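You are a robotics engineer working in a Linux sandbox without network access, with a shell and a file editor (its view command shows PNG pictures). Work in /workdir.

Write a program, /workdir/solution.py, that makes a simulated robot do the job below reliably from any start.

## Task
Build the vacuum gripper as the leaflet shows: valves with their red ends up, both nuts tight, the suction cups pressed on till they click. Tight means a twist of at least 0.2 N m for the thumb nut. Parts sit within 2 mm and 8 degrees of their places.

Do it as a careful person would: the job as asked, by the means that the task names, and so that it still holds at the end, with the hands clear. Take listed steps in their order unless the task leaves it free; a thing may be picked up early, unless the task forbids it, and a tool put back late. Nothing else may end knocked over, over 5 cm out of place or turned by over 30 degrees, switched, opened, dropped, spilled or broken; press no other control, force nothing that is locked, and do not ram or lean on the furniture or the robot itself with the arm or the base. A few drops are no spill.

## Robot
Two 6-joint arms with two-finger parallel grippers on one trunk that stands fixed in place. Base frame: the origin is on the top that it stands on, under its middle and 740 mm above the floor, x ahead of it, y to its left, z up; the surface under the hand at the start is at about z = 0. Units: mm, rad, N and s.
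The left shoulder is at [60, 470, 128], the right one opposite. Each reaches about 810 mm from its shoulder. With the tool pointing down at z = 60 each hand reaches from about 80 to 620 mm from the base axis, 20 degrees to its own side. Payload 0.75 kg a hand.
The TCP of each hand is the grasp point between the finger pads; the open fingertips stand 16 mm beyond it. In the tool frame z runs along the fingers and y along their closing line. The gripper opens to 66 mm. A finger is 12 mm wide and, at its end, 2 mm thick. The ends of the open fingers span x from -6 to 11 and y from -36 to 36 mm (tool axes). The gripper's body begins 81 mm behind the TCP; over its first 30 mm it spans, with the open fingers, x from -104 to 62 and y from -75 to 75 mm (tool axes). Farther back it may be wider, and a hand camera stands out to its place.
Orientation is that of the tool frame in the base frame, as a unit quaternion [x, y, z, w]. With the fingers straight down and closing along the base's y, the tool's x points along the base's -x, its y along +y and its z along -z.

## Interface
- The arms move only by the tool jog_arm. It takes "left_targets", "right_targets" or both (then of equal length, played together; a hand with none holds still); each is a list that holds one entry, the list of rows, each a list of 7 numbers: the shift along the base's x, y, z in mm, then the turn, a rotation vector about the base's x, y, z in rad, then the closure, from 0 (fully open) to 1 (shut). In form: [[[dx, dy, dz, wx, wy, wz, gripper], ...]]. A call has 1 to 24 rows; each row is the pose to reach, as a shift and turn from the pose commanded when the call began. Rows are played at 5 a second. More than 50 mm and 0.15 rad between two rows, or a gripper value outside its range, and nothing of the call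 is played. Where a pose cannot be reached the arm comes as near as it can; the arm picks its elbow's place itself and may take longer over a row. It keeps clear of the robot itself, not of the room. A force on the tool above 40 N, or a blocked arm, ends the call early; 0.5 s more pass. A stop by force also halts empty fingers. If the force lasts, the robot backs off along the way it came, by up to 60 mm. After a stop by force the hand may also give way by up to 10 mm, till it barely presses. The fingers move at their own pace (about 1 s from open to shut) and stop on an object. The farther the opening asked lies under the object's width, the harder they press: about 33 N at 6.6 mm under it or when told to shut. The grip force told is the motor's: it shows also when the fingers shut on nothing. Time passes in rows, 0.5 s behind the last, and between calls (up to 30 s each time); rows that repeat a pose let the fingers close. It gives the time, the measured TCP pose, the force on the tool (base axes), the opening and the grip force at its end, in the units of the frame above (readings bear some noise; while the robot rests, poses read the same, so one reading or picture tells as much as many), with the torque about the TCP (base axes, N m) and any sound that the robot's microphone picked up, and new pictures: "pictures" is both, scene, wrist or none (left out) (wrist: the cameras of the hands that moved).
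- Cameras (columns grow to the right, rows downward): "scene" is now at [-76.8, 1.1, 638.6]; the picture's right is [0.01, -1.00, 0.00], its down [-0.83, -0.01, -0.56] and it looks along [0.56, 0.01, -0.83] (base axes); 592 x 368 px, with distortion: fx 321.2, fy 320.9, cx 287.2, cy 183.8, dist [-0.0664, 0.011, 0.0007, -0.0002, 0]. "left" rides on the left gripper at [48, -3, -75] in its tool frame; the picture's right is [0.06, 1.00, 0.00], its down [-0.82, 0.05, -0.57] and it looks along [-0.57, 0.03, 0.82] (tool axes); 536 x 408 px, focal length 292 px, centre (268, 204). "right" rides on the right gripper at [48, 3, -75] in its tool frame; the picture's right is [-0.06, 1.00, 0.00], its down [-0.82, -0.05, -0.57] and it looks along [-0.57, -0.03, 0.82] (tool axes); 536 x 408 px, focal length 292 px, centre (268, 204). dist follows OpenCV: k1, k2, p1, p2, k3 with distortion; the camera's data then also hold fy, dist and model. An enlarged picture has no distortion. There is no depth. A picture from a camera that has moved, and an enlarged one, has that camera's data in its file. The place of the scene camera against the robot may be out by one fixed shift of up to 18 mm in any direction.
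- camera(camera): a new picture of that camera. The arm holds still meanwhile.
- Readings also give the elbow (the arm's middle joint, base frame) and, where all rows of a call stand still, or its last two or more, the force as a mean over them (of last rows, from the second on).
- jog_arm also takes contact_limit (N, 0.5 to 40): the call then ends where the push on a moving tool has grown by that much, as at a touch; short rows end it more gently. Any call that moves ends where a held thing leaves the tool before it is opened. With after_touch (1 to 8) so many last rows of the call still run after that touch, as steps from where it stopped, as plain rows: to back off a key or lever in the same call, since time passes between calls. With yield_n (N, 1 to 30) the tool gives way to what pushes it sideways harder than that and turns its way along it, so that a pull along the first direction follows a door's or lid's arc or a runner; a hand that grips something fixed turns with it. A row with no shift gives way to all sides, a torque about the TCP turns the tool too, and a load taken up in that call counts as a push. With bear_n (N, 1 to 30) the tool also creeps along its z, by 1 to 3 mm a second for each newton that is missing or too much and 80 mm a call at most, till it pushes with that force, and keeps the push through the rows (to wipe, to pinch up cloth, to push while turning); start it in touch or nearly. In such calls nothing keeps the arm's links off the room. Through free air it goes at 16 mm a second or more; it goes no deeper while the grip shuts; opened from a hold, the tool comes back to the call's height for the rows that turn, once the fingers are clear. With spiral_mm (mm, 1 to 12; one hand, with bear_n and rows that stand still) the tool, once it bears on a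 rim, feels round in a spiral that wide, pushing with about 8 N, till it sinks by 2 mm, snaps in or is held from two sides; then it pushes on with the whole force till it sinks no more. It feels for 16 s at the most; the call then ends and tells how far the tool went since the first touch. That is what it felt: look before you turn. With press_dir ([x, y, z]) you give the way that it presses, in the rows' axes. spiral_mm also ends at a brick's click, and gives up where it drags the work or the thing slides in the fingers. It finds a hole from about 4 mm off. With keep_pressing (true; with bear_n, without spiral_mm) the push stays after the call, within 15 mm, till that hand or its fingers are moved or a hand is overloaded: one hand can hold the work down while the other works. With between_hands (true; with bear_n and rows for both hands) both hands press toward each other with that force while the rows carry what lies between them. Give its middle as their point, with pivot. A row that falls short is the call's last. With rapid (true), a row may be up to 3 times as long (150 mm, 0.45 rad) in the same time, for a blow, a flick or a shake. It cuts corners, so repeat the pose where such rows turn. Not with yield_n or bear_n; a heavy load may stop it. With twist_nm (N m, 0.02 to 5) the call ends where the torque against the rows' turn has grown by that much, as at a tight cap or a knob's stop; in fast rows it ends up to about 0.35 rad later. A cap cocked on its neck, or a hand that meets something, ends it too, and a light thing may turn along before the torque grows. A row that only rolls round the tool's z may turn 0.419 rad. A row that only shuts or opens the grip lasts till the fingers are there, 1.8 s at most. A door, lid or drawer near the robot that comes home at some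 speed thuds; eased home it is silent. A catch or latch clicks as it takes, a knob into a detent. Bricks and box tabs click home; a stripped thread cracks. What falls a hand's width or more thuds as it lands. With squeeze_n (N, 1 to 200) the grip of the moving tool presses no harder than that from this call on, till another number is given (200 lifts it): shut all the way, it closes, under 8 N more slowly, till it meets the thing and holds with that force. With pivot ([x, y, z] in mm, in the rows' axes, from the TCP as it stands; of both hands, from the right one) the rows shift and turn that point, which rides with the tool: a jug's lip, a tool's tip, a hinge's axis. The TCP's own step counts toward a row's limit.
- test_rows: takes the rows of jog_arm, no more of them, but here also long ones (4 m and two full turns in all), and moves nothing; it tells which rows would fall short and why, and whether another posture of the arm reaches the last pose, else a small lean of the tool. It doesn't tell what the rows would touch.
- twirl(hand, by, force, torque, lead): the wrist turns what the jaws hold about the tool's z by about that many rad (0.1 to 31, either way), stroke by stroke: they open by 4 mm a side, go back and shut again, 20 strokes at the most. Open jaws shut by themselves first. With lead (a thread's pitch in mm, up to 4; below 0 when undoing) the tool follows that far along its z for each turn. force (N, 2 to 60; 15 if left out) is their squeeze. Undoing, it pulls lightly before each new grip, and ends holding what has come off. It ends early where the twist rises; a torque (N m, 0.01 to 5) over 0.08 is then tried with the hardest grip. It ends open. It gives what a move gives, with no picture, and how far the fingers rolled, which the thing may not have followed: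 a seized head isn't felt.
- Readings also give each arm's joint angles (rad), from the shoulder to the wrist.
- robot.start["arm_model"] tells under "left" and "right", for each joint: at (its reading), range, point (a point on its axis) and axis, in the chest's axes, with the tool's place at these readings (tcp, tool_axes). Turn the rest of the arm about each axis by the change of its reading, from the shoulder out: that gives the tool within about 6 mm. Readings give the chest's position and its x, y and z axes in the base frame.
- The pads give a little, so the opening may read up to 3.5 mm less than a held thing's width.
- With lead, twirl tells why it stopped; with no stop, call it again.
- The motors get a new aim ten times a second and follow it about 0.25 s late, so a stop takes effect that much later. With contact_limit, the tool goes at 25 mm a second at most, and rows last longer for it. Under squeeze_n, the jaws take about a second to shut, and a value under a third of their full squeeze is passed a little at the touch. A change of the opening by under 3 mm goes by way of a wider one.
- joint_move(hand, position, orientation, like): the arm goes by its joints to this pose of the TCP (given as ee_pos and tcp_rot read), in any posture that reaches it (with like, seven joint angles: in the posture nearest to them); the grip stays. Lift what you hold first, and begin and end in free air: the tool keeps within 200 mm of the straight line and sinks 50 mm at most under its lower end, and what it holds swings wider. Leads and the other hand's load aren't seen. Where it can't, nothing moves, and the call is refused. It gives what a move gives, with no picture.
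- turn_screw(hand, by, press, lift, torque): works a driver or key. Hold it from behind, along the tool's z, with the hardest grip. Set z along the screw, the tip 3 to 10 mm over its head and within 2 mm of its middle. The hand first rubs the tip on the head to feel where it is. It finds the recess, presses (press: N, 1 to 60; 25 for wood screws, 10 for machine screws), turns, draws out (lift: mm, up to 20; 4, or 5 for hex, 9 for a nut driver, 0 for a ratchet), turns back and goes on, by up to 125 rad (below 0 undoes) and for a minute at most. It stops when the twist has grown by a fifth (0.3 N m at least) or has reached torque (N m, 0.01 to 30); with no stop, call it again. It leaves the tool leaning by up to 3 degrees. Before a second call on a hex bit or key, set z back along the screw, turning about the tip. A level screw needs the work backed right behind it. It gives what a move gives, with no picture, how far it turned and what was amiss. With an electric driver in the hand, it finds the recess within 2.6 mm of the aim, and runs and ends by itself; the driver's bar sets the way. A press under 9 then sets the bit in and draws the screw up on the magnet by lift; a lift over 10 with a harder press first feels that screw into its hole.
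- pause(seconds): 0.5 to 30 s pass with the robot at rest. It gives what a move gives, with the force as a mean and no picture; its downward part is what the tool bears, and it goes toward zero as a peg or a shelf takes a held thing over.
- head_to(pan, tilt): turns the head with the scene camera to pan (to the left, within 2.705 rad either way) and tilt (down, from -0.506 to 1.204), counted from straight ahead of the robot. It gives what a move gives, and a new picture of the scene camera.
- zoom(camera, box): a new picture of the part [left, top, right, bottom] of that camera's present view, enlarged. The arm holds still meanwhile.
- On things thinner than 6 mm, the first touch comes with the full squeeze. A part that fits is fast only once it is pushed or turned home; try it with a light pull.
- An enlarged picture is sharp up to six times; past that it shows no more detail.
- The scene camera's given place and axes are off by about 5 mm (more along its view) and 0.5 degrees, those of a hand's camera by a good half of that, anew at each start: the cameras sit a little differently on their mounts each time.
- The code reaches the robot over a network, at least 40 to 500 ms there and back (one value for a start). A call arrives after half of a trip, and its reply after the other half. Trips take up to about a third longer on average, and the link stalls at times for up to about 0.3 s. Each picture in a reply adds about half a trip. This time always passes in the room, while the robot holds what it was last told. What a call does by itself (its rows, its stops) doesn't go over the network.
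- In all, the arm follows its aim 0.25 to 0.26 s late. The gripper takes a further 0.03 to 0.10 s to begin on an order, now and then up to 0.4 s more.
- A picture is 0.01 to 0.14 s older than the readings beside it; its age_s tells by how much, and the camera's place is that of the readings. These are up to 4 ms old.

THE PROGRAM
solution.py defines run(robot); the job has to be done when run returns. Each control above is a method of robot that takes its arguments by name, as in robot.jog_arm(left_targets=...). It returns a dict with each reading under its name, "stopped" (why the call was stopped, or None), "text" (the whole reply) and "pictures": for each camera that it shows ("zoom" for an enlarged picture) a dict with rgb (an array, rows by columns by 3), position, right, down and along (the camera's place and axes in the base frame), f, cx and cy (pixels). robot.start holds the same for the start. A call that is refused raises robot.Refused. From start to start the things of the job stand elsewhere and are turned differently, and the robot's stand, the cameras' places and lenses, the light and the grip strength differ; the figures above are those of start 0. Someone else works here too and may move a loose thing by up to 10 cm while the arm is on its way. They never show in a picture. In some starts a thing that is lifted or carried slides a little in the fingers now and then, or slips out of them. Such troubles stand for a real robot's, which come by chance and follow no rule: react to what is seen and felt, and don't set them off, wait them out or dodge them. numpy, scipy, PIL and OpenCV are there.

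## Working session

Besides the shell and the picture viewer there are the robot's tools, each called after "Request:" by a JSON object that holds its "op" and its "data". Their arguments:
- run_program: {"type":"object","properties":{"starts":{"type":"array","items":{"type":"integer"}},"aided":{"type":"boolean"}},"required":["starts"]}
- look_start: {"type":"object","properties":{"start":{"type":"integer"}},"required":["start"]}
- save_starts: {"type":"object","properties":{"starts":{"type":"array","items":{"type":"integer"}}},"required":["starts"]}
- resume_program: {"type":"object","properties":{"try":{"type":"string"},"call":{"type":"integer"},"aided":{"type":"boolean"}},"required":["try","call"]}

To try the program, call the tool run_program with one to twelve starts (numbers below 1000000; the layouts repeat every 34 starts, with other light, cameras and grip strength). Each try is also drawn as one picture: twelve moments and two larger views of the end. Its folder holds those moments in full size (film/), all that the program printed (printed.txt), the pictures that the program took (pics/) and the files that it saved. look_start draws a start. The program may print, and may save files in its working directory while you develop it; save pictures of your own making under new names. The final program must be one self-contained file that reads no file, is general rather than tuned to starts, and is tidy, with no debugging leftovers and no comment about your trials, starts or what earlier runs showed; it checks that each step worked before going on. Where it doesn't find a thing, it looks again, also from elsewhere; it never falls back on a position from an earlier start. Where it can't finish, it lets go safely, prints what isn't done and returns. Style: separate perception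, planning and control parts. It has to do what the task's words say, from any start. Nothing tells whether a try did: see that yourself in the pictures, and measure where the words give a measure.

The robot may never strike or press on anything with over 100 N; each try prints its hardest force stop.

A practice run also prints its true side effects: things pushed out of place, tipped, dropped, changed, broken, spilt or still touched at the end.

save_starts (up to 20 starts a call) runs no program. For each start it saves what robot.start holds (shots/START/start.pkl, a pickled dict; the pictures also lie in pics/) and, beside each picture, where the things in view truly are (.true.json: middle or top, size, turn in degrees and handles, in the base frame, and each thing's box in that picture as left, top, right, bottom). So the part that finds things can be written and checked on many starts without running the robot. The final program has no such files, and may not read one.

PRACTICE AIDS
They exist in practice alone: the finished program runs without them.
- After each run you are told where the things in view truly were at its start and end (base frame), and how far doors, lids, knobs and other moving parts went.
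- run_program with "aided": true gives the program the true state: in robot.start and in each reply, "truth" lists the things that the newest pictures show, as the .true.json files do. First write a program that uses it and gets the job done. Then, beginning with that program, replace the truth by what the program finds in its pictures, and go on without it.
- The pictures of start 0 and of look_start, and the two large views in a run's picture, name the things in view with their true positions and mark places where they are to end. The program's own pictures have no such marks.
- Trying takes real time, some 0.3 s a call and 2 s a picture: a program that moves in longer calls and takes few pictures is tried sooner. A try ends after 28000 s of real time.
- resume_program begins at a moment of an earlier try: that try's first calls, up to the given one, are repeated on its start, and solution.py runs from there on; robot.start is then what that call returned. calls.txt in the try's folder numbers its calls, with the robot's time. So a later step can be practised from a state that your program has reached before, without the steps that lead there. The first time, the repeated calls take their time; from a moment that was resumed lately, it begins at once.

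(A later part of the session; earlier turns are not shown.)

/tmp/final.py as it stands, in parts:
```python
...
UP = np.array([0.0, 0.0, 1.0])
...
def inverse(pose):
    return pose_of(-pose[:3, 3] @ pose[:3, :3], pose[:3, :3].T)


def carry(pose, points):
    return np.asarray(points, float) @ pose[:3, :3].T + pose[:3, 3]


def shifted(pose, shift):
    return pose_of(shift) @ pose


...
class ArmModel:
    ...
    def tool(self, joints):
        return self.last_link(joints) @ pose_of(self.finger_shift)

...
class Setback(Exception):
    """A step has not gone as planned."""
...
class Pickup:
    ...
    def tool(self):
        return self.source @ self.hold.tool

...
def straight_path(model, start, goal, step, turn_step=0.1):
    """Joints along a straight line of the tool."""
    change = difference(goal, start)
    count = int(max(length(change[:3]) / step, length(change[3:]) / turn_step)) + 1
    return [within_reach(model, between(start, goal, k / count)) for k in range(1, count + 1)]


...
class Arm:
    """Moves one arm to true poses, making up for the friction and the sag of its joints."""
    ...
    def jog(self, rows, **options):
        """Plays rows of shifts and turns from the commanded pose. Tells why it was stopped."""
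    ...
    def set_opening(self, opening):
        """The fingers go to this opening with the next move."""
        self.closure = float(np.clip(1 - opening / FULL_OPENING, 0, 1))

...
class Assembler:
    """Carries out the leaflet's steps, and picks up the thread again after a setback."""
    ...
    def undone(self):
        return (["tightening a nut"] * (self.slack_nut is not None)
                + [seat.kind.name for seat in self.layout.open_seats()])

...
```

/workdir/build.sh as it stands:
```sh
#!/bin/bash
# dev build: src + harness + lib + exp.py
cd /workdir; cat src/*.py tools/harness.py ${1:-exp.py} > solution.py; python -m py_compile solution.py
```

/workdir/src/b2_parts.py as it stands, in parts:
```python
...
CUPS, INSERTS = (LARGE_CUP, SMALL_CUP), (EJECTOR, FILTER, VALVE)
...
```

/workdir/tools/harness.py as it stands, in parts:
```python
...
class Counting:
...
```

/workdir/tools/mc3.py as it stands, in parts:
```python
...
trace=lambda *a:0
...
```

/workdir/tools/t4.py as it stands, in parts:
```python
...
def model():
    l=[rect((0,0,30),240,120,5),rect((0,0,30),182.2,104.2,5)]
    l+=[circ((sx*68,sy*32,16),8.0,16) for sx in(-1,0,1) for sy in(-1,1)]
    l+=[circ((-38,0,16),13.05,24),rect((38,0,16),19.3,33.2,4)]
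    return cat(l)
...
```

View /workdir/v/a.png

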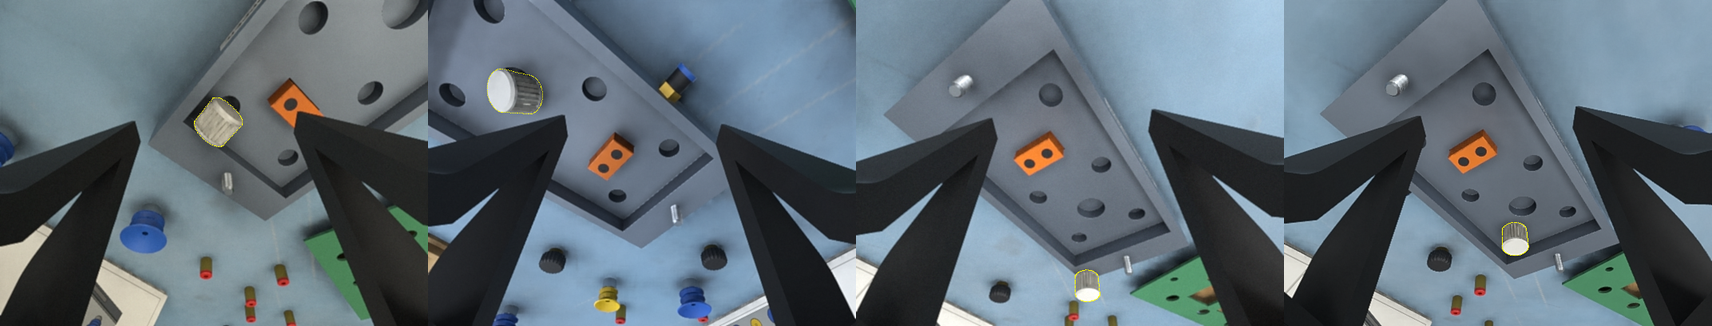

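```bash
cd /workdir; cat tools/surv.py | head -30; sleep 200; cat /tmp/m1.txt
```

```text
exec(open('/workdir/tools/off.py').read())
import re,collections
OUT=[]; trace=lambda *a:OUT.append(a); ims=[]; t0=time.time(); lows=collections.defaultdict(list)
for d in sorted(glob.glob(sys.argv[1])):
    run=os.path.basename(d); seen=set()
    calls=[int(re.search(r'#(\d+)',l)[1]) for l in open(d+'/log.txt') if ' survey ' in l]
    for call in calls:
        if not os.path.exists(f'{d}/state_{call}.pkl'): continue
        try: job,p=survey_picture(run,call)
        except Exception as e: print(run,call,'skip',repr(e)[:40]); continue
        c=job.cell; L=job.layout; c.mistaken=[]
        key=(len(L.filled),tuple(sorted(tuple((q.middle[:2]/40).round()) for q in L.loose)))
        if key in seen: continue
        seen.add(key)
        c.overview=lambda:p; t1=time.time()
        try: c.survey()
        except Setback as e: print(run,call,e); continue
        want=collections.Counter(s.kind.name for s in L.open_seats())-collections.Counter(a.load.part.kind.name for a in c.arms.values() if a.load)
        miss=want-collections.Counter(q.kind.name for q in L.loose)
        odd=[q for q in L.loose if q.is_astray or q.score<0.6]
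        for q in L.loose:
            if q not in odd: lows[q.kind.name].append(q.score)
        if miss or odd: print(run[4:],call,'missing',dict(miss),'%.1fs'%(time.time()-t1),*['| %d %s %s %d %.2f'%(len(ims)+i,q.kind.name,q.middle.round().astype(int),57.3*lean_of(q.pose),q.score) for i,q in enumerate(odd)])
        for q in odd:
            m=p.pixel(q.middle).astype(int).clip(0,p.size-1); h=32 if q.kind in SMALL_KINDS else 128
            im=overlay(p,q.kind.shape,p.view_of(q.pose))
            im=cv2.resize(np.pad(im,((h,h),(h,h),(0,0)))[m[1]:m[1]+2*h,m[0]:m[0]+2*h],(160,160),interpolation=cv2.INTER_CUBIC)
            cv2.putText(im,str(len(ims)),(2,14),0,0.5,(255,255,255)); ims.append(im)
        SHOWN.clear()
print({k:(len(v),round(min(v),2),round(float(np.median(v)),2)) for k,v in lows.items()})
valve wall 2 [76. 41. 24.] [-0.9  0.4  0. ] 3
valve wall 0 [ 74. -44.  23.] [ 1. -0.  0.] 3
valve wall 2 [-50.  44.  24.] [1. 0. 0.] 3
ejector wall 0 [-77. -35.  25.] [-1.  0.  0.] 4.5
[(('free', 0), 9), (('free', 1.5), 1), (('pocket', 0), 7), (('wall', 0), 18), (('wall', 1.5), 1), (('wall', 3), 3), (('wall', 4.5), 1)] 137
```

```bash
cd /workdir; (timeout 570 python tools/surv.py 'runs/031_start[56]*' v/b.png > /tmp/s1.txt 2>&1 &); timeout 570 python tools/surv.py 'runs/031_start[47]*' v/a.png > /tmp/s2.txt 2>&1; sleep 20; cat /tmp/s1.txt /tmp/s2.txt | cut -c1-170 | awk '{k=$1 $4 $5 $8 $9 $10; if(!(k in s)){s[k]=1; print}}'
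```

```text
start50 33 missing {} 2.5s | 0 ejector [432 275  11] 180 0.75
start50 262 missing {} 1.1s | 1 gasket [238  32  31] 0 0.96
start50 642 missing {} 0.8s | 2 cup plate [239  32  44] 0 0.97
start51 55 missing {} 2.4s | 3 ejector [460 154  11] 180 0.85
start51 147 missing {} 2.0s | 4 filter [196  69  17] 0 0.88
start51 161 missing {} 2.2s | 5 filter [196  69  17] 0 0.88
start52 313 missing {} 0.8s | 6 cup plate [167  -4  51] 3 0.98
start68 145 missing {} 2.5s | 7 valve [322  94  27] 0 0.90
start68 601 missing {} 0.4s | 8 large cup [ 344 -119   18] 180 0.88
start69 60 missing {} 2.7s | 9 ejector [248 -29  27] 0 0.70
start69 365 missing {} 1.6s | 10 cup plate [ 353 -228   35] 8 0.97 | 11 large cup [ 438 -175   16] 74 0.52
start69 419 missing {} 1.3s | 12 thumb nut [ 467 -196   10] 180 0.56
start69 659 missing {} 1.2s | 13 large cup [ 377 -117   18] 180 0.65
{'gasket': (17, 0.94, 0.99), 'cup plate': (21, 0.95, 0.99), 'large cup': (134, 0.96, 0.98), 'small cup': (72, 0.84, 0.88), 'thumb nut': (64, 0.82, 0.9), 'filter': (11, 0.
62.34183073043823
start46 54 missing {} 2.2s | 0 ejector [295 -41  26] 0 0.61
start46 130 missing {} 1.9s | 1 filter [342 -63  27] 0 0.90
start46 151 missing {} 2.0s | 2 filter [342 -63  27] 0 0.90
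start46 249 missing {} 2.6s | 4 valve [332 -65  17] 180 0.50
start47 84 missing {} 1.9s | 5 filter [282 -21  27] 0 0.90
start47 231 missing {} 1.8s | 6 valve [195 -12  24] 90 0.85
start48 33 missing {} 2.8s | 7 ejector [453 480  11] 180 0.71
start48 57 missing {} 2.5s | 8 valve [411 361   8] 90 0.76
start48 302 missing {} 2.3s | 9 valve [104 196   8] 90 0.82
start48 351 missing {} 2.4s | 10 valve [ 87 278   8] 90 0.61
start48 427 missing {} 1.3s | 11 gasket [279 234  34] 13 0.91
start48 856 missing {} 0.6s | 12 small cup [534  -6  16] 180 0.83
start49 188 missing {} 2.7s | 13 valve [310  47   8] 90 0.87 | 14 valve [326  44  11] 0 0.58
start70 78 missing {} 2.4s | 15 filter [318  79  41] 0 0.95
start70 85 missing {} 2.2s | 16 filter [318  79  41] 0 0.95
start70 316 missing {} 1.2s | 17 cup plate [ 230 -103   50] 13 0.96
start70 360 missing {} 1.2s | 18 cup plate [268 -31  51] 3 0.97
start70 501 missing {} 1.4s | 19 thumb nut [ 379 -151   10] 180 0.73
start71 80 missing {} 1.7s | 20 filter [298 121  27] 0 0.92
start71 87 missing {} 1.6s | 21 filter [298 121  27] 0 0.91
start71 315 missing {} 0.9s | 22 cup plate [241 -62  51] 13 0.98
start71 566 missing {} 0.8s | 23 large cup [217 -51  57] 0 0.98
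start71 640 missing {'small cup': 1} 0.2s
{'gasket': (21, 0.96, 0.97), 'cup plate': (22, 0.98, 0.99), 'large cup': (142, 0.92, 0.98), 'small cup': (83, 0.87, 0.89), 'ejector': (6, 0.67, 0.79), 'thumb nut': (63, 0
74.0831503868103
```

```bash
cd /workdir; cat > tools/exp_inserts.py <<'EOF'


START = int(os.getcwd().split('start')[1])
RUN = int(os.path.basename(os.getcwd()).split('_')[0])
RNG = np.random.default_rng(START + 1000 * RUN)
JOB, DONE = [], set(k for k in range(8) if RNG.random() < 0.5)
_follow = Arm.follow


def follow(self, path):
    load = self.load
    if load and load.tries == 1 and len(path) > 6 and load.part.kind in INSERTS:
        L = JOB[0].layout
        over = [k for k, q in enumerate(path) if k > 1 and (abs(carry(inverse(L.assembly), self.model.tool(q)[:3, 3])[:2]) < (105, 55)).all()]
        if len(L.filled) not in DONE and over:
            DONE.add(len(L.filled))
            k = int(over[RNG.integers(min(len(over), 4))])
            _follow(self, path[:k + 1])
            at = self.tool[:3, 3]
            self.set_opening(self.opening + 14)
            aside = np.r_[RNG.normal(0, 20, 2), 8]
            _follow(self, straight_path(self.model, self.tool, shifted(self.tool, aside), 30.0))
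            _follow(self, straight_path(self.model, self.tool, shifted(self.tool, 30 * UP), 15.0))
            self.closure = 1.0
            self.jog([np.zeros(6)])
            trace("DROPPED", load.part.kind.name, at.round(), k, len(path))
            raise Setback("t")
    _follow(self, path)


Arm.follow = follow
_print = print


def print(*a, **k):
    if k or not a[0].startswith("Setback"):
        _print(*a, **k)


def run(robot):
    job = Assembler(Counting(robot))
    JOB.append(job)
    try:
        job.run()
    except Exception:
        trace("CRASH", traceback.format_exc())
        raise
    trace("END", job.undone(), "cpu", time.process_time())
EOF
python tools/final.py /tmp/final.py; cp -r src /tmp/src_032; ./build.sh tools/exp_inserts.py
```

```text
once: []
attrs never read: set()
undefined: set() 2701 lines
```

Request:
{"op": "run_program", "data": {"starts": [72,73,74,75,76,77,78,79,80,83,85,86], "aided": true}}

```text
start 72: the program ran to its end; ended at 1268 s after 1071 calls; force stops 0; side effects: none; picture: runs/032_start72/film.png
truly, at the start (base frame, mm): gripper housing middle [201.0, -1.0, 24.0], turned 177.0 degrees; check valve middle [372.0, -24.0, 11.0], turned 55.0 degrees; check valve middle [357.0, 114.0, 11.0], turned 91.0 degrees; check valve middle [458.0, 142.0, 11.0], turned 95.0 degrees; check valve middle [359.0, 244.0, 11.0], turned 136.0 degrees; check valve middle [479.0, 25.0, 11.0], turned 80.0 degrees; check valve middle [459.0, 259.0, 11.0], turned -37.0 degrees; filter cartridge middle [322.0, 157.0, 11.0], turned -31.0 degrees; ejector cartridge middle [483.0, 334.0, 11.0], turned 53.0 degrees; fiber gasket middle [175.0, 244.0, 16.0], turned -91.0 degrees; cup plate middle [303.0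, -305.0, 26.0], turned -91.0 degrees; thumb nut middle [490.0, -65.0, 10.0], turned 78.0 degrees; thumb nut middle [497.0, -216.0, 10.0], turned -27.0 degrees; large suction cup middle [484.0, -344.0, 18.0], turned 78.0 degrees; large suction cup middle [138.0, -263.0, 18.0], turned 62.0 degrees; large suction cup middle [416.0, -342.0, 18.0], turned -82.0 degrees
truly, at the end (base frame, mm): gripper housing middle [203.0, -6.0, 24.0], turned 173.0 degrees; fiber gasket middle [204.0, 4.0, 32.0], turned 173.0 degrees; cup plate middle [204.0, 4.0, 45.0], turned -7.0 degrees; thumb nut middle [309.0, -8.0, 49.0], turned -169.0 degrees; thumb nut middle [100.0, 16.0, 49.0], turned -102.0 degrees; large suction cup middle [275.0, 27.0, 60.0], turned 132.0 degrees; large suction cup middle [267.0, -36.0, 60.0], turned 57.0 degrees; large suction cup middle [140.0, 44.0, 60.0], turned -28.0 degrees; large suction cup middle [132.0, -20.0, 60.0], turned 102.0 degrees; small suction cup middle [208.0, 36.0, 58.0], turned -168.0 degrees; small suction cup middle [200.0, -28.0, 58.0], turned 150.0 degrees; plate rest middle [303.0, -305.0, 7.0], turned -91.0 degrees; gasket rest middle [175.0, 244.0, 7.0], turned -91.0 degrees
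The gripper is built.

start 73: the program ran to its end; ended at 1020 s after 696 calls; force stops 0; side effects: none; picture: runs/032_start73/film.png
truly, at the start (base frame, mm): gripper housing middle [240.0, 10.0, 24.0], turned -90.0 degrees; check valve middle [422.0, -63.0, 11.0], turned -22.0 degrees; check valve middle [425.0, 99.0, 11.0], turned 174.0 degrees; check valve middle [101.0, 128.0, 11.0], turned -25.0 degrees; check valve middle [391.0, 210.0, 11.0], turned 38.0 degrees; check valve middle [414.0, 438.0, 11.0], turned 175.0 degrees; check valve middle [421.0, 339.0, 11.0], turned 99.0 degrees; filter cartridge middle [436.0, 146.0, 11.0], turned -43.0 degrees; ejector cartridge middle [408.0, 297.0, 11.0], turned -98.0 degrees; fiber gasket middle [241.0, 270.0, 16.0], turned -92.0 degrees; cup plate middle [252.0, -266.0, 26.0], turned -87.0 degrees; thumb nut middle [436.0, 198.0, 10.0], turned -110.0 degrees; thumb nut middle [82.0, -74.0, 10.0], turned -106.0 degrees; large suction cup middle [362.0, -315.0, 18.0], turned -22.0 degrees; large suction cup middle [490.0, -302.0, 18.0], turned -159.0 degrees; large suction cup middle [354.0, 64.0, 18.0], turned -29.0 degrees
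truly, at the end (base frame, mm): gripper housing middle [241.0, 13.0, 24.0], turned -90.0 degrees; fiber gasket middle [231.0, 13.0, 32.0], turned -90.0 degrees; cup plate middle [232.0, 14.0, 45.0], turned -90.0 degrees; thumb nut middle [232.0, 118.0, 49.0], turned 12.0 degrees; thumb nut middle [230.0, -92.0, 49.0], turned 69.0 degrees; large suction cup middle [199.0, -54.0, 60.0], turned 36.0 degrees; large suction cup middle [200.0, 82.0, 60.0], turned -99.0 degrees; large suction cup middle [264.0, 82.0, 60.0], turned -29.0 degrees; large suction cup middle [263.0, -54.0, 60.0], turned 151.0 degrees; small suction cup middle [200.0, 14.0, 58.0], turned -86.0 degrees; small suction cup middle [264.0, 14.0, 58.0], turned 105.0 degrees; gasket rest middle [241.0, 270.0, 7.0], turned -92.0 degrees; plate rest middle [252.0, -266.0, 7.0], turned -87.0 degrees; parts carton middle [637.0, 440.0, 32.0], turned -90.0 degrees; parts bin middle [625.0, 440.0, 38.0], turned -92.0 degrees; parts carton middle [637.0, -540.0, 32.0], turned -87.0 degrees
The gripper is built.

start 74: the program ran to its end; ended at 1290 s after 890 calls; force stops 0; side effects: none; picture: runs/032_start74/film.png
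truly, at the start (base frame, mm): gripper housing middle [245.0, -42.0, 24.0], turned 65.0 degrees; check valve middle [394.0, -141.0, 11.0], turned 81.0 degrees; check valve middle [128.0, 188.0, 11.0], turned 27.0 degrees; check valve middle [439.0, 223.0, 11.0], turned -104.0 degrees; check valve middle [476.0, -21.0, 11.0], turned 103.0 degrees; check valve middle [403.0, 92.0, 11.0], turned -32.0 degrees; check valve middle [512.0, 173.0, 11.0], turned 126.0 degrees; filter cartridge middle [440.0, 347.0, 11.0], turned 150.0 degrees; ejector cartridge middle [392.0, 207.0, 11.0], turned 94.0 degrees; fiber gasket middle [288.0, 240.0, 16.0], turned -92.0 degrees; cup plate middle [322.0, -348.0, 26.0], turned -77.0 degrees; thumb nut middle [495.0, 27.0, 10.0], turned 135.0 degrees; thumb nut middle [386.0, 161.0, 10.0], turned -18.0 degrees; large suction cup middle [469.0, -343.0, 18.0], turned -83.0 degrees; large suction cup middle [403.0, -1.0, 18.0], turned -3.0 degrees; large suction cup middle [425.0, -68.0, 18.0], turned 5.0 degrees
truly, at the end (base frame, mm): gripper housing middle [246.0, -42.0, 24.0], turned 64.0 degrees; fiber gasket middle [256.0, -46.0, 32.0], turned -116.0 degrees; cup plate middle [256.0, -46.0, 45.0], turned -116.0 degrees; thumb nut middle [210.0, -141.0, 49.0], turned -167.0 degrees; thumb nut middle [301.0, 48.0, 49.0], turned 76.0 degrees; large suction cup middle [255.0, -121.0, 60.0], turned -64.0 degrees; large suction cup middle [257.0, 29.0, 60.0], turned -29.0 degrees; large suction cup middle [314.0, 2.0, 60.0], turned 25.0 degrees; large suction cup middle [197.0, -93.0, 60.0], turned 173.0 degrees; small suction cup middle [285.0, -60.0, 58.0], turned 111.0 degrees; small suction cup middle [227.0, -32.0, 58.0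], turned 91.0 degrees; plate rest middle [322.0, -348.0, 7.0], turned -77.0 degrees; gasket rest middle [288.0, 240.0, 7.0], turned -92.0 degrees
The gripper is built.

start 75: the program ran to its end; ended at 1298 s after 777 calls; force stops 0; side effects: none; picture: runs/032_start75/film.png
truly, at the start (base frame, mm): gripper housing middle [263.0, -39.0, 24.0], turned -108.0 degrees; check valve middle [408.0, 229.0, 11.0], turned 21.0 degrees; check valve middle [449.0, 100.0, 11.0], turned 92.0 degrees; check valve middle [401.0, 35.0, 11.0], turned 21.0 degrees; check valve middle [434.0, 165.0, 11.0], turned -124.0 degrees; check valve middle [442.0, 35.0, 11.0], turned -125.0 degrees; check valve middle [480.0, 214.0, 11.0], turned -129.0 degrees; filter cartridge middle [581.0, 298.0, 11.0], turned -121.0 degrees; ejector cartridge middle [429.0, 348.0, 11.0], turned -150.0 degrees; fiber gasket middle [285.0, 245.0, 16.0], turned -90.0 degrees; cup plate middle [299.0, -417.0, 26.0], turned 123.0 degrees; thumb nut middle [124.0, 107.0, 10.0], turned -117.0 degrees; thumb nut middle [482.0, -22.0, 10.0], turned 177.0 degrees; large suction cup middle [470.0, -167.0, 18.0], turned 0.0 degrees; large suction cup middle [482.0, -290.0, 18.0], turned 179.0 degrees; large suction cup middle [482.0, -85.0, 18.0], turned 46.0 degrees
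truly, at the end (base frame, mm): gripper housing middle [262.0, -41.0, 24.0], turned -108.0 degrees; fiber gasket middle [252.0, -37.0, 32.0], turned -109.0 degrees; cup plate middle [252.0, -38.0, 45.0], turned -109.0 degrees; thumb nut middle [285.0, 62.0, 49.0], turned 37.0 degrees; thumb nut middle [220.0, -137.0, 49.0], turned -56.0 degrees; large suction cup middle [244.0, 37.0, 60.0], turned 19.0 degrees; large suction cup middle [200.0, -92.0, 60.0], turned -116.0 degrees; large suction cup middle [261.0, -112.0, 60.0], turned 73.0 degrees; large suction cup middle [304.0, 16.0, 60.0], turned 111.0 degrees; small suction cup middle [283.0, -48.0, 58.0], turned -167.0 degrees; small suction cup middle [222.0, -27.0, 58.0], turned 109.0 degrees; plate rest middle [300.0, -322.0, 7.0], turned -85.0 degrees; gasket rest middle [285.0, 245.0, 7.0], turned -90.0 degrees
The gripper is built.

start 76: the program ran to its end; ended at 1207 s after 817 calls; force stops 0; side effects: none; picture: runs/032_start76/film.png
truly, at the start (base frame, mm): gripper housing middle [204.0, -43.0, 24.0], turned 115.0 degrees; check valve middle [531.0, 307.0, 11.0], turned 41.0 degrees; check valve middle [388.0, 89.0, 11.0], turned 16.0 degrees; check valve middle [375.0, -53.0, 11.0], turned -158.0 degrees; check valve middle [465.0, 189.0, 11.0], turned -41.0 degrees; check valve middle [417.0, 0.0, 11.0], turned 51.0 degrees; check valve middle [349.0, -125.0, 11.0], turned -119.0 degrees; filter cartridge middle [429.0, 47.0, 11.0], turned 97.0 degrees; ejector cartridge middle [325.0, 157.0, 11.0], turned -36.0 degrees; fiber gasket middle [196.0, 269.0, 16.0], turned -108.0 degrees; cup plate middle [235.0, -340.0, 26.0], turned -98.0 degrees; thumb nut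 middle [510.0, -17.0, 10.0], turned -92.0 degrees; thumb nut middle [428.0, 245.0, 10.0], turned -167.0 degrees; large suction cup middle [389.0, -352.0, 18.0], turned -104.0 degrees; large suction cup middle [446.0, -88.0, 18.0], turned 53.0 degrees; large suction cup middle [465.0, -191.0, 18.0], turned -25.0 degrees
truly, at the end (base frame, mm): gripper housing middle [207.0, -42.0, 24.0], turned 114.0 degrees; fiber gasket middle [216.0, -38.0, 32.0], turned -66.0 degrees; cup plate middle [216.0, -38.0, 45.0], turned -66.0 degrees; thumb nut middle [259.0, -134.0, 49.0], turned 65.0 degrees; thumb nut middle [173.0, 58.0, 49.0], turned -70.0 degrees; large suction cup middle [273.0, -86.0, 60.0], turned -65.0 degrees; large suction cup middle [217.0, 38.0, 60.0], turned 76.0 degrees; large suction cup middle [215.0, -113.0, 60.0], turned -2.0 degrees; large suction cup middle [159.0, 11.0, 60.0], turned 166.0 degrees; small suction cup middle [245.0, -24.0, 58.0], turned 89.0 degrees; small suction cup middle [187.0, -51.0, 58.0], turned 146.0 degrees; plate rest middle [235.0, -340.0, 7.0], turned -98.0 degrees; gasket rest middle [196.0, 269.0, 7.0], turned -108.0 degrees
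The gripper is built.

start 77: the program ran to its end; ended at 1293 s after 684 calls; force stops 0; side effects: none; picture: runs/032_start77/film.png
truly, at the start (base frame, mm): gripper housing middle [196.0, -84.0, 24.0], turned -5.0 degrees; check valve middle [185.0, 50.0, 11.0], turned -33.0 degrees; check valve middle [355.0, -82.0, 11.0], turned -7.0 degrees; check valve middle [360.0, 20.0, 11.0], turned 143.0 degrees; check valve middle [463.0, 339.0, 11.0], turned -166.0 degrees; check valve middle [279.0, 93.0, 11.0], turned 109.0 degrees; check valve middle [455.0, 91.0, 11.0], turned -18.0 degrees; filter cartridge middle [414.0, 138.0, 11.0], turned 79.0 degrees; ejector cartridge middle [429.0, -3.0, 11.0], turned 17.0 degrees; fiber gasket middle [278.0, 265.0, 16.0], turned -101.0 degrees; cup plate middle [317.0, -423.0, 26.0], turned -110.0 degrees; thumb nut middle [227.0, 58.0, 10.0], turned 13.0 degrees; thumb nut middle [363.0, -141.0, 10.0], turned -63.0 degrees; large suction cup middle [490.0, 33.0, 18.0], turned 16.0 degrees; large suction cup middle [425.0, -224.0, 18.0], turned -2.0 degrees; large suction cup middle [440.0, -159.0, 18.0], turned 117.0 degrees
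truly, at the end (base frame, mm): gripper housing middle [196.0, -84.0, 24.0], turned -5.0 degrees; check valve middle [185.0, 50.0, 11.0], turned -33.0 degrees; check valve middle [355.0, -82.0, 11.0], turned -7.0 degrees; check valve middle [360.0, 20.0, 11.0], turned 143.0 degrees; check valve middle [463.0, 339.0, 11.0], turned -166.0 degrees; check valve middle [279.0, 93.0, 11.0], turned 109.0 degrees; check valve middle [455.0, 91.0, 11.0], turned -18.0 degrees; filter cartridge middle [414.0, 138.0, 11.0], turned 79.0 degrees; ejector cartridge middle [225.0, -70.0, 27.0], turned -10.0 degrees; fiber gasket middle [278.0, 265.0, 16.0], turned -101.0 degrees; cup plate middle [317.0, -423.0, 26.0], turned -110.0 degrees; thumb nut middle [227.0, 58.0, 10.0], turned 13.0 degrees; thumb nut middle [363.0, -141.0, 10.0], turned -63.0 degrees; large suction cup middle [490.0, 33.0, 18.0], turned 16.0 degrees; large suction cup middle [425.0, -224.0, 18.0], turned -2.0 degrees; large suction cup middle [440.0, -159.0, 18.0], turned 117.0 degrees
Not done: ejector, filter, valve, valve, valve, valve, valve, valve, gasket, cup plate, thumb nut, thumb nut, large cup, large cup, large cup, large cup, small cup, small cup

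start 78: the program ran to its end; ended at 1383 s after 949 calls; force stops 0; side effects: none; picture: runs/032_start78/film.png
truly, at the start (base frame, mm): gripper housing middle [240.0, 69.0, 24.0], turned -99.0 degrees; check valve middle [432.0, 50.0, 11.0], turned -152.0 degrees; check valve middle [550.0, 371.0, 11.0], turned 148.0 degrees; check valve middle [438.0, 227.0, 11.0], turned 83.0 degrees; check valve middle [434.0, 90.0, 11.0], turned 116.0 degrees; check valve middle [519.0, 274.0, 11.0], turned 165.0 degrees; check valve middle [388.0, 233.0, 11.0], turned 44.0 degrees; filter cartridge middle [380.0, 503.0, 11.0], turned -158.0 degrees; ejector cartridge middle [429.0, 395.0, 11.0], turned 119.0 degrees; fiber gasket middle [270.0, 366.0, 16.0], turned -96.0 degrees; cup plate middle [167.0, -220.0, 20.0], turned 67.0 degrees; thumb nut middle [506.0, 190.0, 10.0], turned 90.0 degrees; thumb nut middle [365.0, -189.0, 10.0], turned 162.0 degrees; large suction cup middle [500.0, 17.0, 18.0], turned 11.0 degrees; large suction cup middle [575.0, -220.0, 18.0], turned 78.0 degrees; large suction cup middle [482.0, -96.0, 18.0], turned 112.0 degrees
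truly, at the end (base frame, mm): gripper housing middle [241.0, 70.0, 24.0], turned -99.0 degrees; fiber gasket middle [231.0, 71.0, 32.0], turned -100.0 degrees; cup plate middle [231.0, 72.0, 45.0], turned 80.0 degrees; thumb nut middle [248.0, 175.0, 49.0], turned -126.0 degrees; thumb nut middle [214.0, -32.0, 49.0], turned -47.0 degrees; large suction cup middle [274.0, 133.0, 60.0], turned 76.0 degrees; large suction cup middle [211.0, 144.0, 60.0], turned 128.0 degrees; large suction cup middle [188.0, 10.0, 60.0], turned 148.0 degrees; large suction cup middle [251.0, -1.0, 60.0], turned 158.0 degrees; small suction cup middle [262.0, 66.0, 58.0], turned -173.0 degrees; small suction cup middle [199.0, 77.0, 58.0], turned -106.0 degrees; gasket rest middle [269.0, 366.0, 7.0], turned -96.0 degrees; plate rest middle [269.0, -244.0, 7.0], turned -94.0 degrees
The gripper is built.

start 79: the program ran to its end; ended at 1340 s after 922 calls; force stops 0; side effects: none; picture: runs/032_start79/film.png
truly, at the start (base frame, mm): gripper housing middle [165.0, 66.0, 24.0], turned 84.0 degrees; check valve middle [492.0, 314.0, 11.0], turned -118.0 degrees; check valve middle [336.0, 161.0, 11.0], turned -12.0 degrees; check valve middle [427.0, 191.0, 11.0], turned 89.0 degrees; check valve middle [298.0, 145.0, 11.0], turned 148.0 degrees; check valve middle [445.0, -37.0, 11.0], turned 22.0 degrees; check valve middle [396.0, 115.0, 11.0], turned -166.0 degrees; filter cartridge middle [450.0, 83.0, 11.0], turned 84.0 degrees; ejector cartridge middle [622.0, 307.0, 11.0], turned -158.0 degrees; fiber gasket middle [279.0, 359.0, 16.0], turned -83.0 degrees; cup plate middle [157.0, -256.0, 21.0], turned 9.0 degrees; thumb nut middle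 [380.0, -87.0, 10.0], turned 150.0 degrees; thumb nut middle [384.0, 376.0, 10.0], turned 94.0 degrees; large suction cup middle [370.0, -332.0, 18.0], turned -173.0 degrees; large suction cup middle [423.0, -174.0, 18.0], turned -153.0 degrees; large suction cup middle [397.0, -19.0, 18.0], turned 97.0 degrees
truly, at the end (base frame, mm): gripper housing middle [164.0, 70.0, 24.0], turned 83.0 degrees; cup plate middle [173.0, 70.0, 45.0], turned 83.0 degrees; thumb nut middle [161.0, -36.0, 49.0], turned 16.0 degrees; thumb nut middle [186.0, 173.0, 49.0], turned -146.0 degrees; large suction cup middle [133.0, 6.0, 60.0], turned -120.0 degrees; large suction cup middle [197.0, -1.0, 60.0], turned -115.0 degrees; large suction cup middle [213.0, 134.0, 60.0], turned 89.0 degrees; large suction cup middle [149.0, 141.0, 60.0], turned -27.0 degrees; small suction cup middle [141.0, 74.0, 58.0], turned -70.0 degrees; small suction cup middle [205.0, 66.0, 58.0], turned 70.0 degrees; gasket rest middle [279.0, 359.0, 7.0], turned -83.0 degrees; plate rest middle [235.0, -225.0, 7.0], turned -90.0 degrees; parts carton middle [637.0, -490.0, 32.0], turned -87.0 degrees; parts bin middle [625.0, -490.0, 38.0], turned -89.0 degrees; parts carton middle [637.0, 490.0, 32.0], turned -90.0 degrees; parts bin middle [625.0, 490.0, 38.0], turned -92.0 degrees
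The gripper is built.

start 80: the program ran to its end; ended at 1118 s after 790 calls; force stops 0; side effects: none; picture: runs/032_start80/film.png
truly, at the start (base frame, mm): gripper housing middle [254.0, -42.0, 24.0], turned 15.0 degrees; check valve middle [451.0, 190.0, 11.0], turned 179.0 degrees; check valve middle [549.0, 286.0, 11.0], turned -105.0 degrees; check valve middle [392.0, 163.0, 11.0], turned 44.0 degrees; check valve middle [460.0, 96.0, 11.0], turned -67.0 degrees; check valve middle [435.0, 293.0, 11.0], turned -131.0 degrees; check valve middle [476.0, 236.0, 11.0], turned -50.0 degrees; filter cartridge middle [434.0, 241.0, 11.0], turned 109.0 degrees; ejector cartridge middle [307.0, 413.0, 11.0], turned 91.0 degrees; fiber gasket middle [282.0, 225.0, 16.0], turned -90.0 degrees; cup plate middle [163.0, -289.0, 21.0], turned 150.0 degrees; thumb nut middle [174.0, 113.0, 10.0], turned 160.0 degrees; thumb nut middle [489.0, -223.0, 10.0], turned -129.0 degrees; large suction cup middle [495.0, -137.0, 18.0], turned -81.0 degrees; large suction cup middle [401.0, -232.0, 18.0], turned 107.0 degrees; large suction cup middle [385.0, -457.0, 18.0], turned -146.0 degrees
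truly, at the end (base frame, mm): gripper housing middle [252.0, -44.0, 24.0], turned 15.0 degrees; fiber gasket middle [255.0, -54.0, 32.0], turned -165.0 degrees; cup plate middle [254.0, -54.0, 45.0], turned -165.0 degrees; thumb nut middle [356.0, -27.0, 49.0], turned -109.0 degrees; thumb nut middle [153.0, -81.0, 49.0], turned 24.0 degrees; large suction cup middle [328.0, -68.0, 60.0], turned -66.0 degrees; large suction cup middle [180.0, -40.0, 60.0], turned 152.0 degrees; large suction cup middle [311.0, -6.0, 60.0], turned -85.0 degrees; large suction cup middle [196.0, -102.0, 60.0], turned 115.0 degrees; small suction cup middle [262.0, -85.0, 58.0], turned 21.0 degrees; small suction cup middle [246.0, -23.0, 58.0], turned -16.0 degrees; plate rest middle [215.0, -283.0, 7.0], turned -79.0 degrees; gasket rest middle [282.0, 225.0, 7.0], turned -90.0 degrees
The gripper is built.

start 83: the program ran to its end; ended at 1078 s after 737 calls; force stops 0; side effects: none; picture: runs/032_start83/film.png
truly, at the start (base frame, mm): gripper housing middle [220.0, -67.0, 24.0], turned -88.0 degrees; check valve middle [326.0, 47.0, 11.0], turned -80.0 degrees; check valve middle [396.0, -51.0, 11.0], turned -143.0 degrees; check valve middle [393.0, 315.0, 11.0], turned -93.0 degrees; check valve middle [88.0, 86.0, 11.0], turned 112.0 degrees; check valve middle [333.0, 94.0, 11.0], turned 124.0 degrees; check valve middle [331.0, 0.0, 11.0], turned 42.0 degrees; filter cartridge middle [83.0, 19.0, 11.0], turned -178.0 degrees; ejector cartridge middle [439.0, 164.0, 11.0], turned -18.0 degrees; fiber gasket middle [229.0, 259.0, 16.0], turned -92.0 degrees; cup plate middle [235.0, -325.0, 26.0], turned -90.0 degrees; thumb nut middle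 [397.0, -4.0, 10.0], turned 96.0 degrees; thumb nut middle [474.0, 33.0, 10.0], turned -36.0 degrees; large suction cup middle [440.0, -386.0, 18.0], turned 123.0 degrees; large suction cup middle [456.0, -307.0, 18.0], turned 152.0 degrees; large suction cup middle [433.0, 110.0, 18.0], turned 0.0 degrees
truly, at the end (base frame, mm): gripper housing middle [219.0, -66.0, 24.0], turned -88.0 degrees; fiber gasket middle [210.0, -66.0, 32.0], turned -88.0 degrees; cup plate middle [210.0, -66.0, 45.0], turned -88.0 degrees; thumb nut middle [205.0, 38.0, 49.0], turned -90.0 degrees; thumb nut middle [214.0, -172.0, 49.0], turned 93.0 degrees; large suction cup middle [239.0, 3.0, 60.0], turned -175.0 degrees; large suction cup middle [180.0, -135.0, 60.0], turned -175.0 degrees; large suction cup middle [175.0, 1.0, 60.0], turned -29.0 degrees; large suction cup middle [244.0, -133.0, 60.0], turned 155.0 degrees; small suction cup middle [178.0, -67.0, 58.0], turned -65.0 degrees; small suction cup middle [242.0, -65.0, 58.0], turned -135.0 degrees; plate rest middle [235.0, -325.0, 7.0], turned -90.0 degrees; gasket rest middle [229.0, 259.0, 7.0], turned -92.0 degrees; parts carton middle [637.0, 390.0, 32.0], turned -90.0 degrees; parts bin middle [625.0, 390.0, 38.0], turned -92.0 degrees; parts carton middle [637.0, 520.0, 32.0], turned -85.0 degrees
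The gripper is built.

start 85: the program ran to its end; ended at 1541 s after 1048 calls; force stops 0; side effects: none; picture: runs/032_start85/film.png
truly, at the start (base frame, mm): gripper housing middle [234.0, 71.0, 24.0], turned -7.0 degrees; check valve middle [421.0, -182.0, 11.0], turned 103.0 degrees; check valve middle [492.0, 257.0, 11.0], turned -98.0 degrees; check valve middle [120.0, 270.0, 11.0], turned 150.0 degrees; check valve middle [69.0, 173.0, 11.0], turned 62.0 degrees; check valve middle [475.0, 70.0, 11.0], turned 67.0 degrees; check valve middle [515.0, -111.0, 11.0], turned 96.0 degrees; filter cartridge middle [543.0, 282.0, 11.0], turned -173.0 degrees; ejector cartridge middle [397.0, 66.0, 11.0], turned 11.0 degrees; fiber gasket middle [373.0, 328.0, 16.0], turned -96.0 degrees; cup plate middle [76.0, -246.0, 21.0], turned 138.0 degrees; thumb nut middle [288.0, -109.0, 10.0], turned 105.0 degrees; thumb nut middle [435.0, -3.0, 10.0], turned 36.0 degrees; large suction cup middle [586.0, -249.0, 18.0], turned 79.0 degrees; large suction cup middle [285.0, -279.0, 18.0], turned 127.0 degrees; large suction cup middle [600.0, -356.0, 18.0], turned 89.0 degrees
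truly, at the end (base frame, mm): gripper housing middle [236.0, 70.0, 24.0], turned -7.0 degrees; fiber gasket middle [235.0, 59.0, 32.0], turned 173.0 degrees; cup plate middle [235.0, 60.0, 45.0], turned 173.0 degrees; thumb nut middle [130.0, 73.0, 49.0], turned -124.0 degrees; thumb nut middle [339.0, 48.0, 49.0], turned -178.0 degrees; large suction cup middle [299.0, 20.0, 60.0], turned 147.0 degrees; large suction cup middle [172.0, 100.0, 60.0], turned 165.0 degrees; large suction cup middle [307.0, 84.0, 60.0], turned 129.0 degrees; large suction cup middle [164.0, 36.0, 60.0], turned -86.0 degrees; small suction cup middle [232.0, 28.0, 58.0], turned -52.0 degrees; small suction cup middle [239.0, 92.0, 58.0], turned -28.0 degrees; gasket rest middle [373.0, 327.0, 7.0], turned -96.0 degrees; plate rest middle [158.0, -258.0, 7.0], turned -111.0 degrees
The gripper is built.

start 86: the program ran to its end; ended at 962 s after 713 calls; force stops 0; side effects: none; picture: runs/032_start86/film.png
truly, at the start (base frame, mm): gripper housing middle [178.0, -9.0, 24.0], turned -107.0 degrees; check valve middle [372.0, -37.0, 11.0], turned 141.0 degrees; check valve middle [496.0, -91.0, 11.0], turned -53.0 degrees; check valve middle [454.0, 379.0, 11.0], turned 78.0 degrees; check valve middle [392.0, 389.0, 11.0], turned 149.0 degrees; check valve middle [349.0, 114.0, 11.0], turned -89.0 degrees; check valve middle [340.0, 286.0, 11.0], turned -24.0 degrees; filter cartridge middle [463.0, 306.0, 11.0], turned 5.0 degrees; ejector cartridge middle [339.0, 38.0, 11.0], turned 62.0 degrees; fiber gasket middle [211.0, 300.0, 16.0], turned -93.0 degrees; cup plate middle [268.0, -320.0, 26.0], turned -84.0 degrees; thumb nut middle [490.0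, 88.0, 10.0], turned -62.0 degrees; thumb nut middle [412.0, 190.0, 10.0], turned 11.0 degrees; large suction cup middle [444.0, -325.0, 18.0], turned -3.0 degrees; large suction cup middle [461.0, -228.0, 18.0], turned -158.0 degrees; large suction cup middle [415.0, -394.0, 18.0], turned -52.0 degrees
truly, at the end (base frame, mm): gripper housing middle [176.0, -9.0, 24.0], turned -107.0 degrees; fiber gasket middle [167.0, -6.0, 32.0], turned -107.0 degrees; cup plate middle [166.0, -6.0, 45.0], turned -107.0 degrees; thumb nut middle [198.0, 95.0, 49.0], turned 71.0 degrees; thumb nut middle [136.0, -106.0, 49.0], turned -156.0 degrees; large suction cup middle [217.0, 50.0, 60.0], turned 39.0 degrees; large suction cup middle [176.0, -80.0, 60.0], turned -115.0 degrees; large suction cup middle [115.0, -61.0, 60.0], turned 20.0 degrees; large suction cup middle [156.0, 69.0, 60.0], turned -64.0 degrees; small suction cup middle [135.0, 4.0, 58.0], turned 138.0 degrees; small suction cup middle [197.0, -15.0, 58.0], turned 60.0 degrees; plate rest middle [268.0, -279.0, 7.0], turned -76.0 degrees; gasket rest middle [211.0, 300.0, 7.0], turned -93.0 degrees
The gripper is built.
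```

```bash
cd /workdir; ls runs | tail -20; wc -l src/*
```

```text
031_start50
031_start51
031_start52
031_start53
031_start68
031_start69
031_start70
031_start71
032_start72
032_start73
032_start74
032_start75
032_start76
032_start77
032_start78
032_start79
032_start80
032_start83
032_start85
032_start86
   235 src/a_geometry.py
   108 src/b1_robot.py
   169 src/b2_parts.py
   159 src/b3_layout.py
   195 src/c1_vision.py
   541 src/c2_finding.py
    88 src/c3_calibration.py
   463 src/d_planning.py
   416 src/e_control.py
   368 src/f_job.py
  2742 total
```

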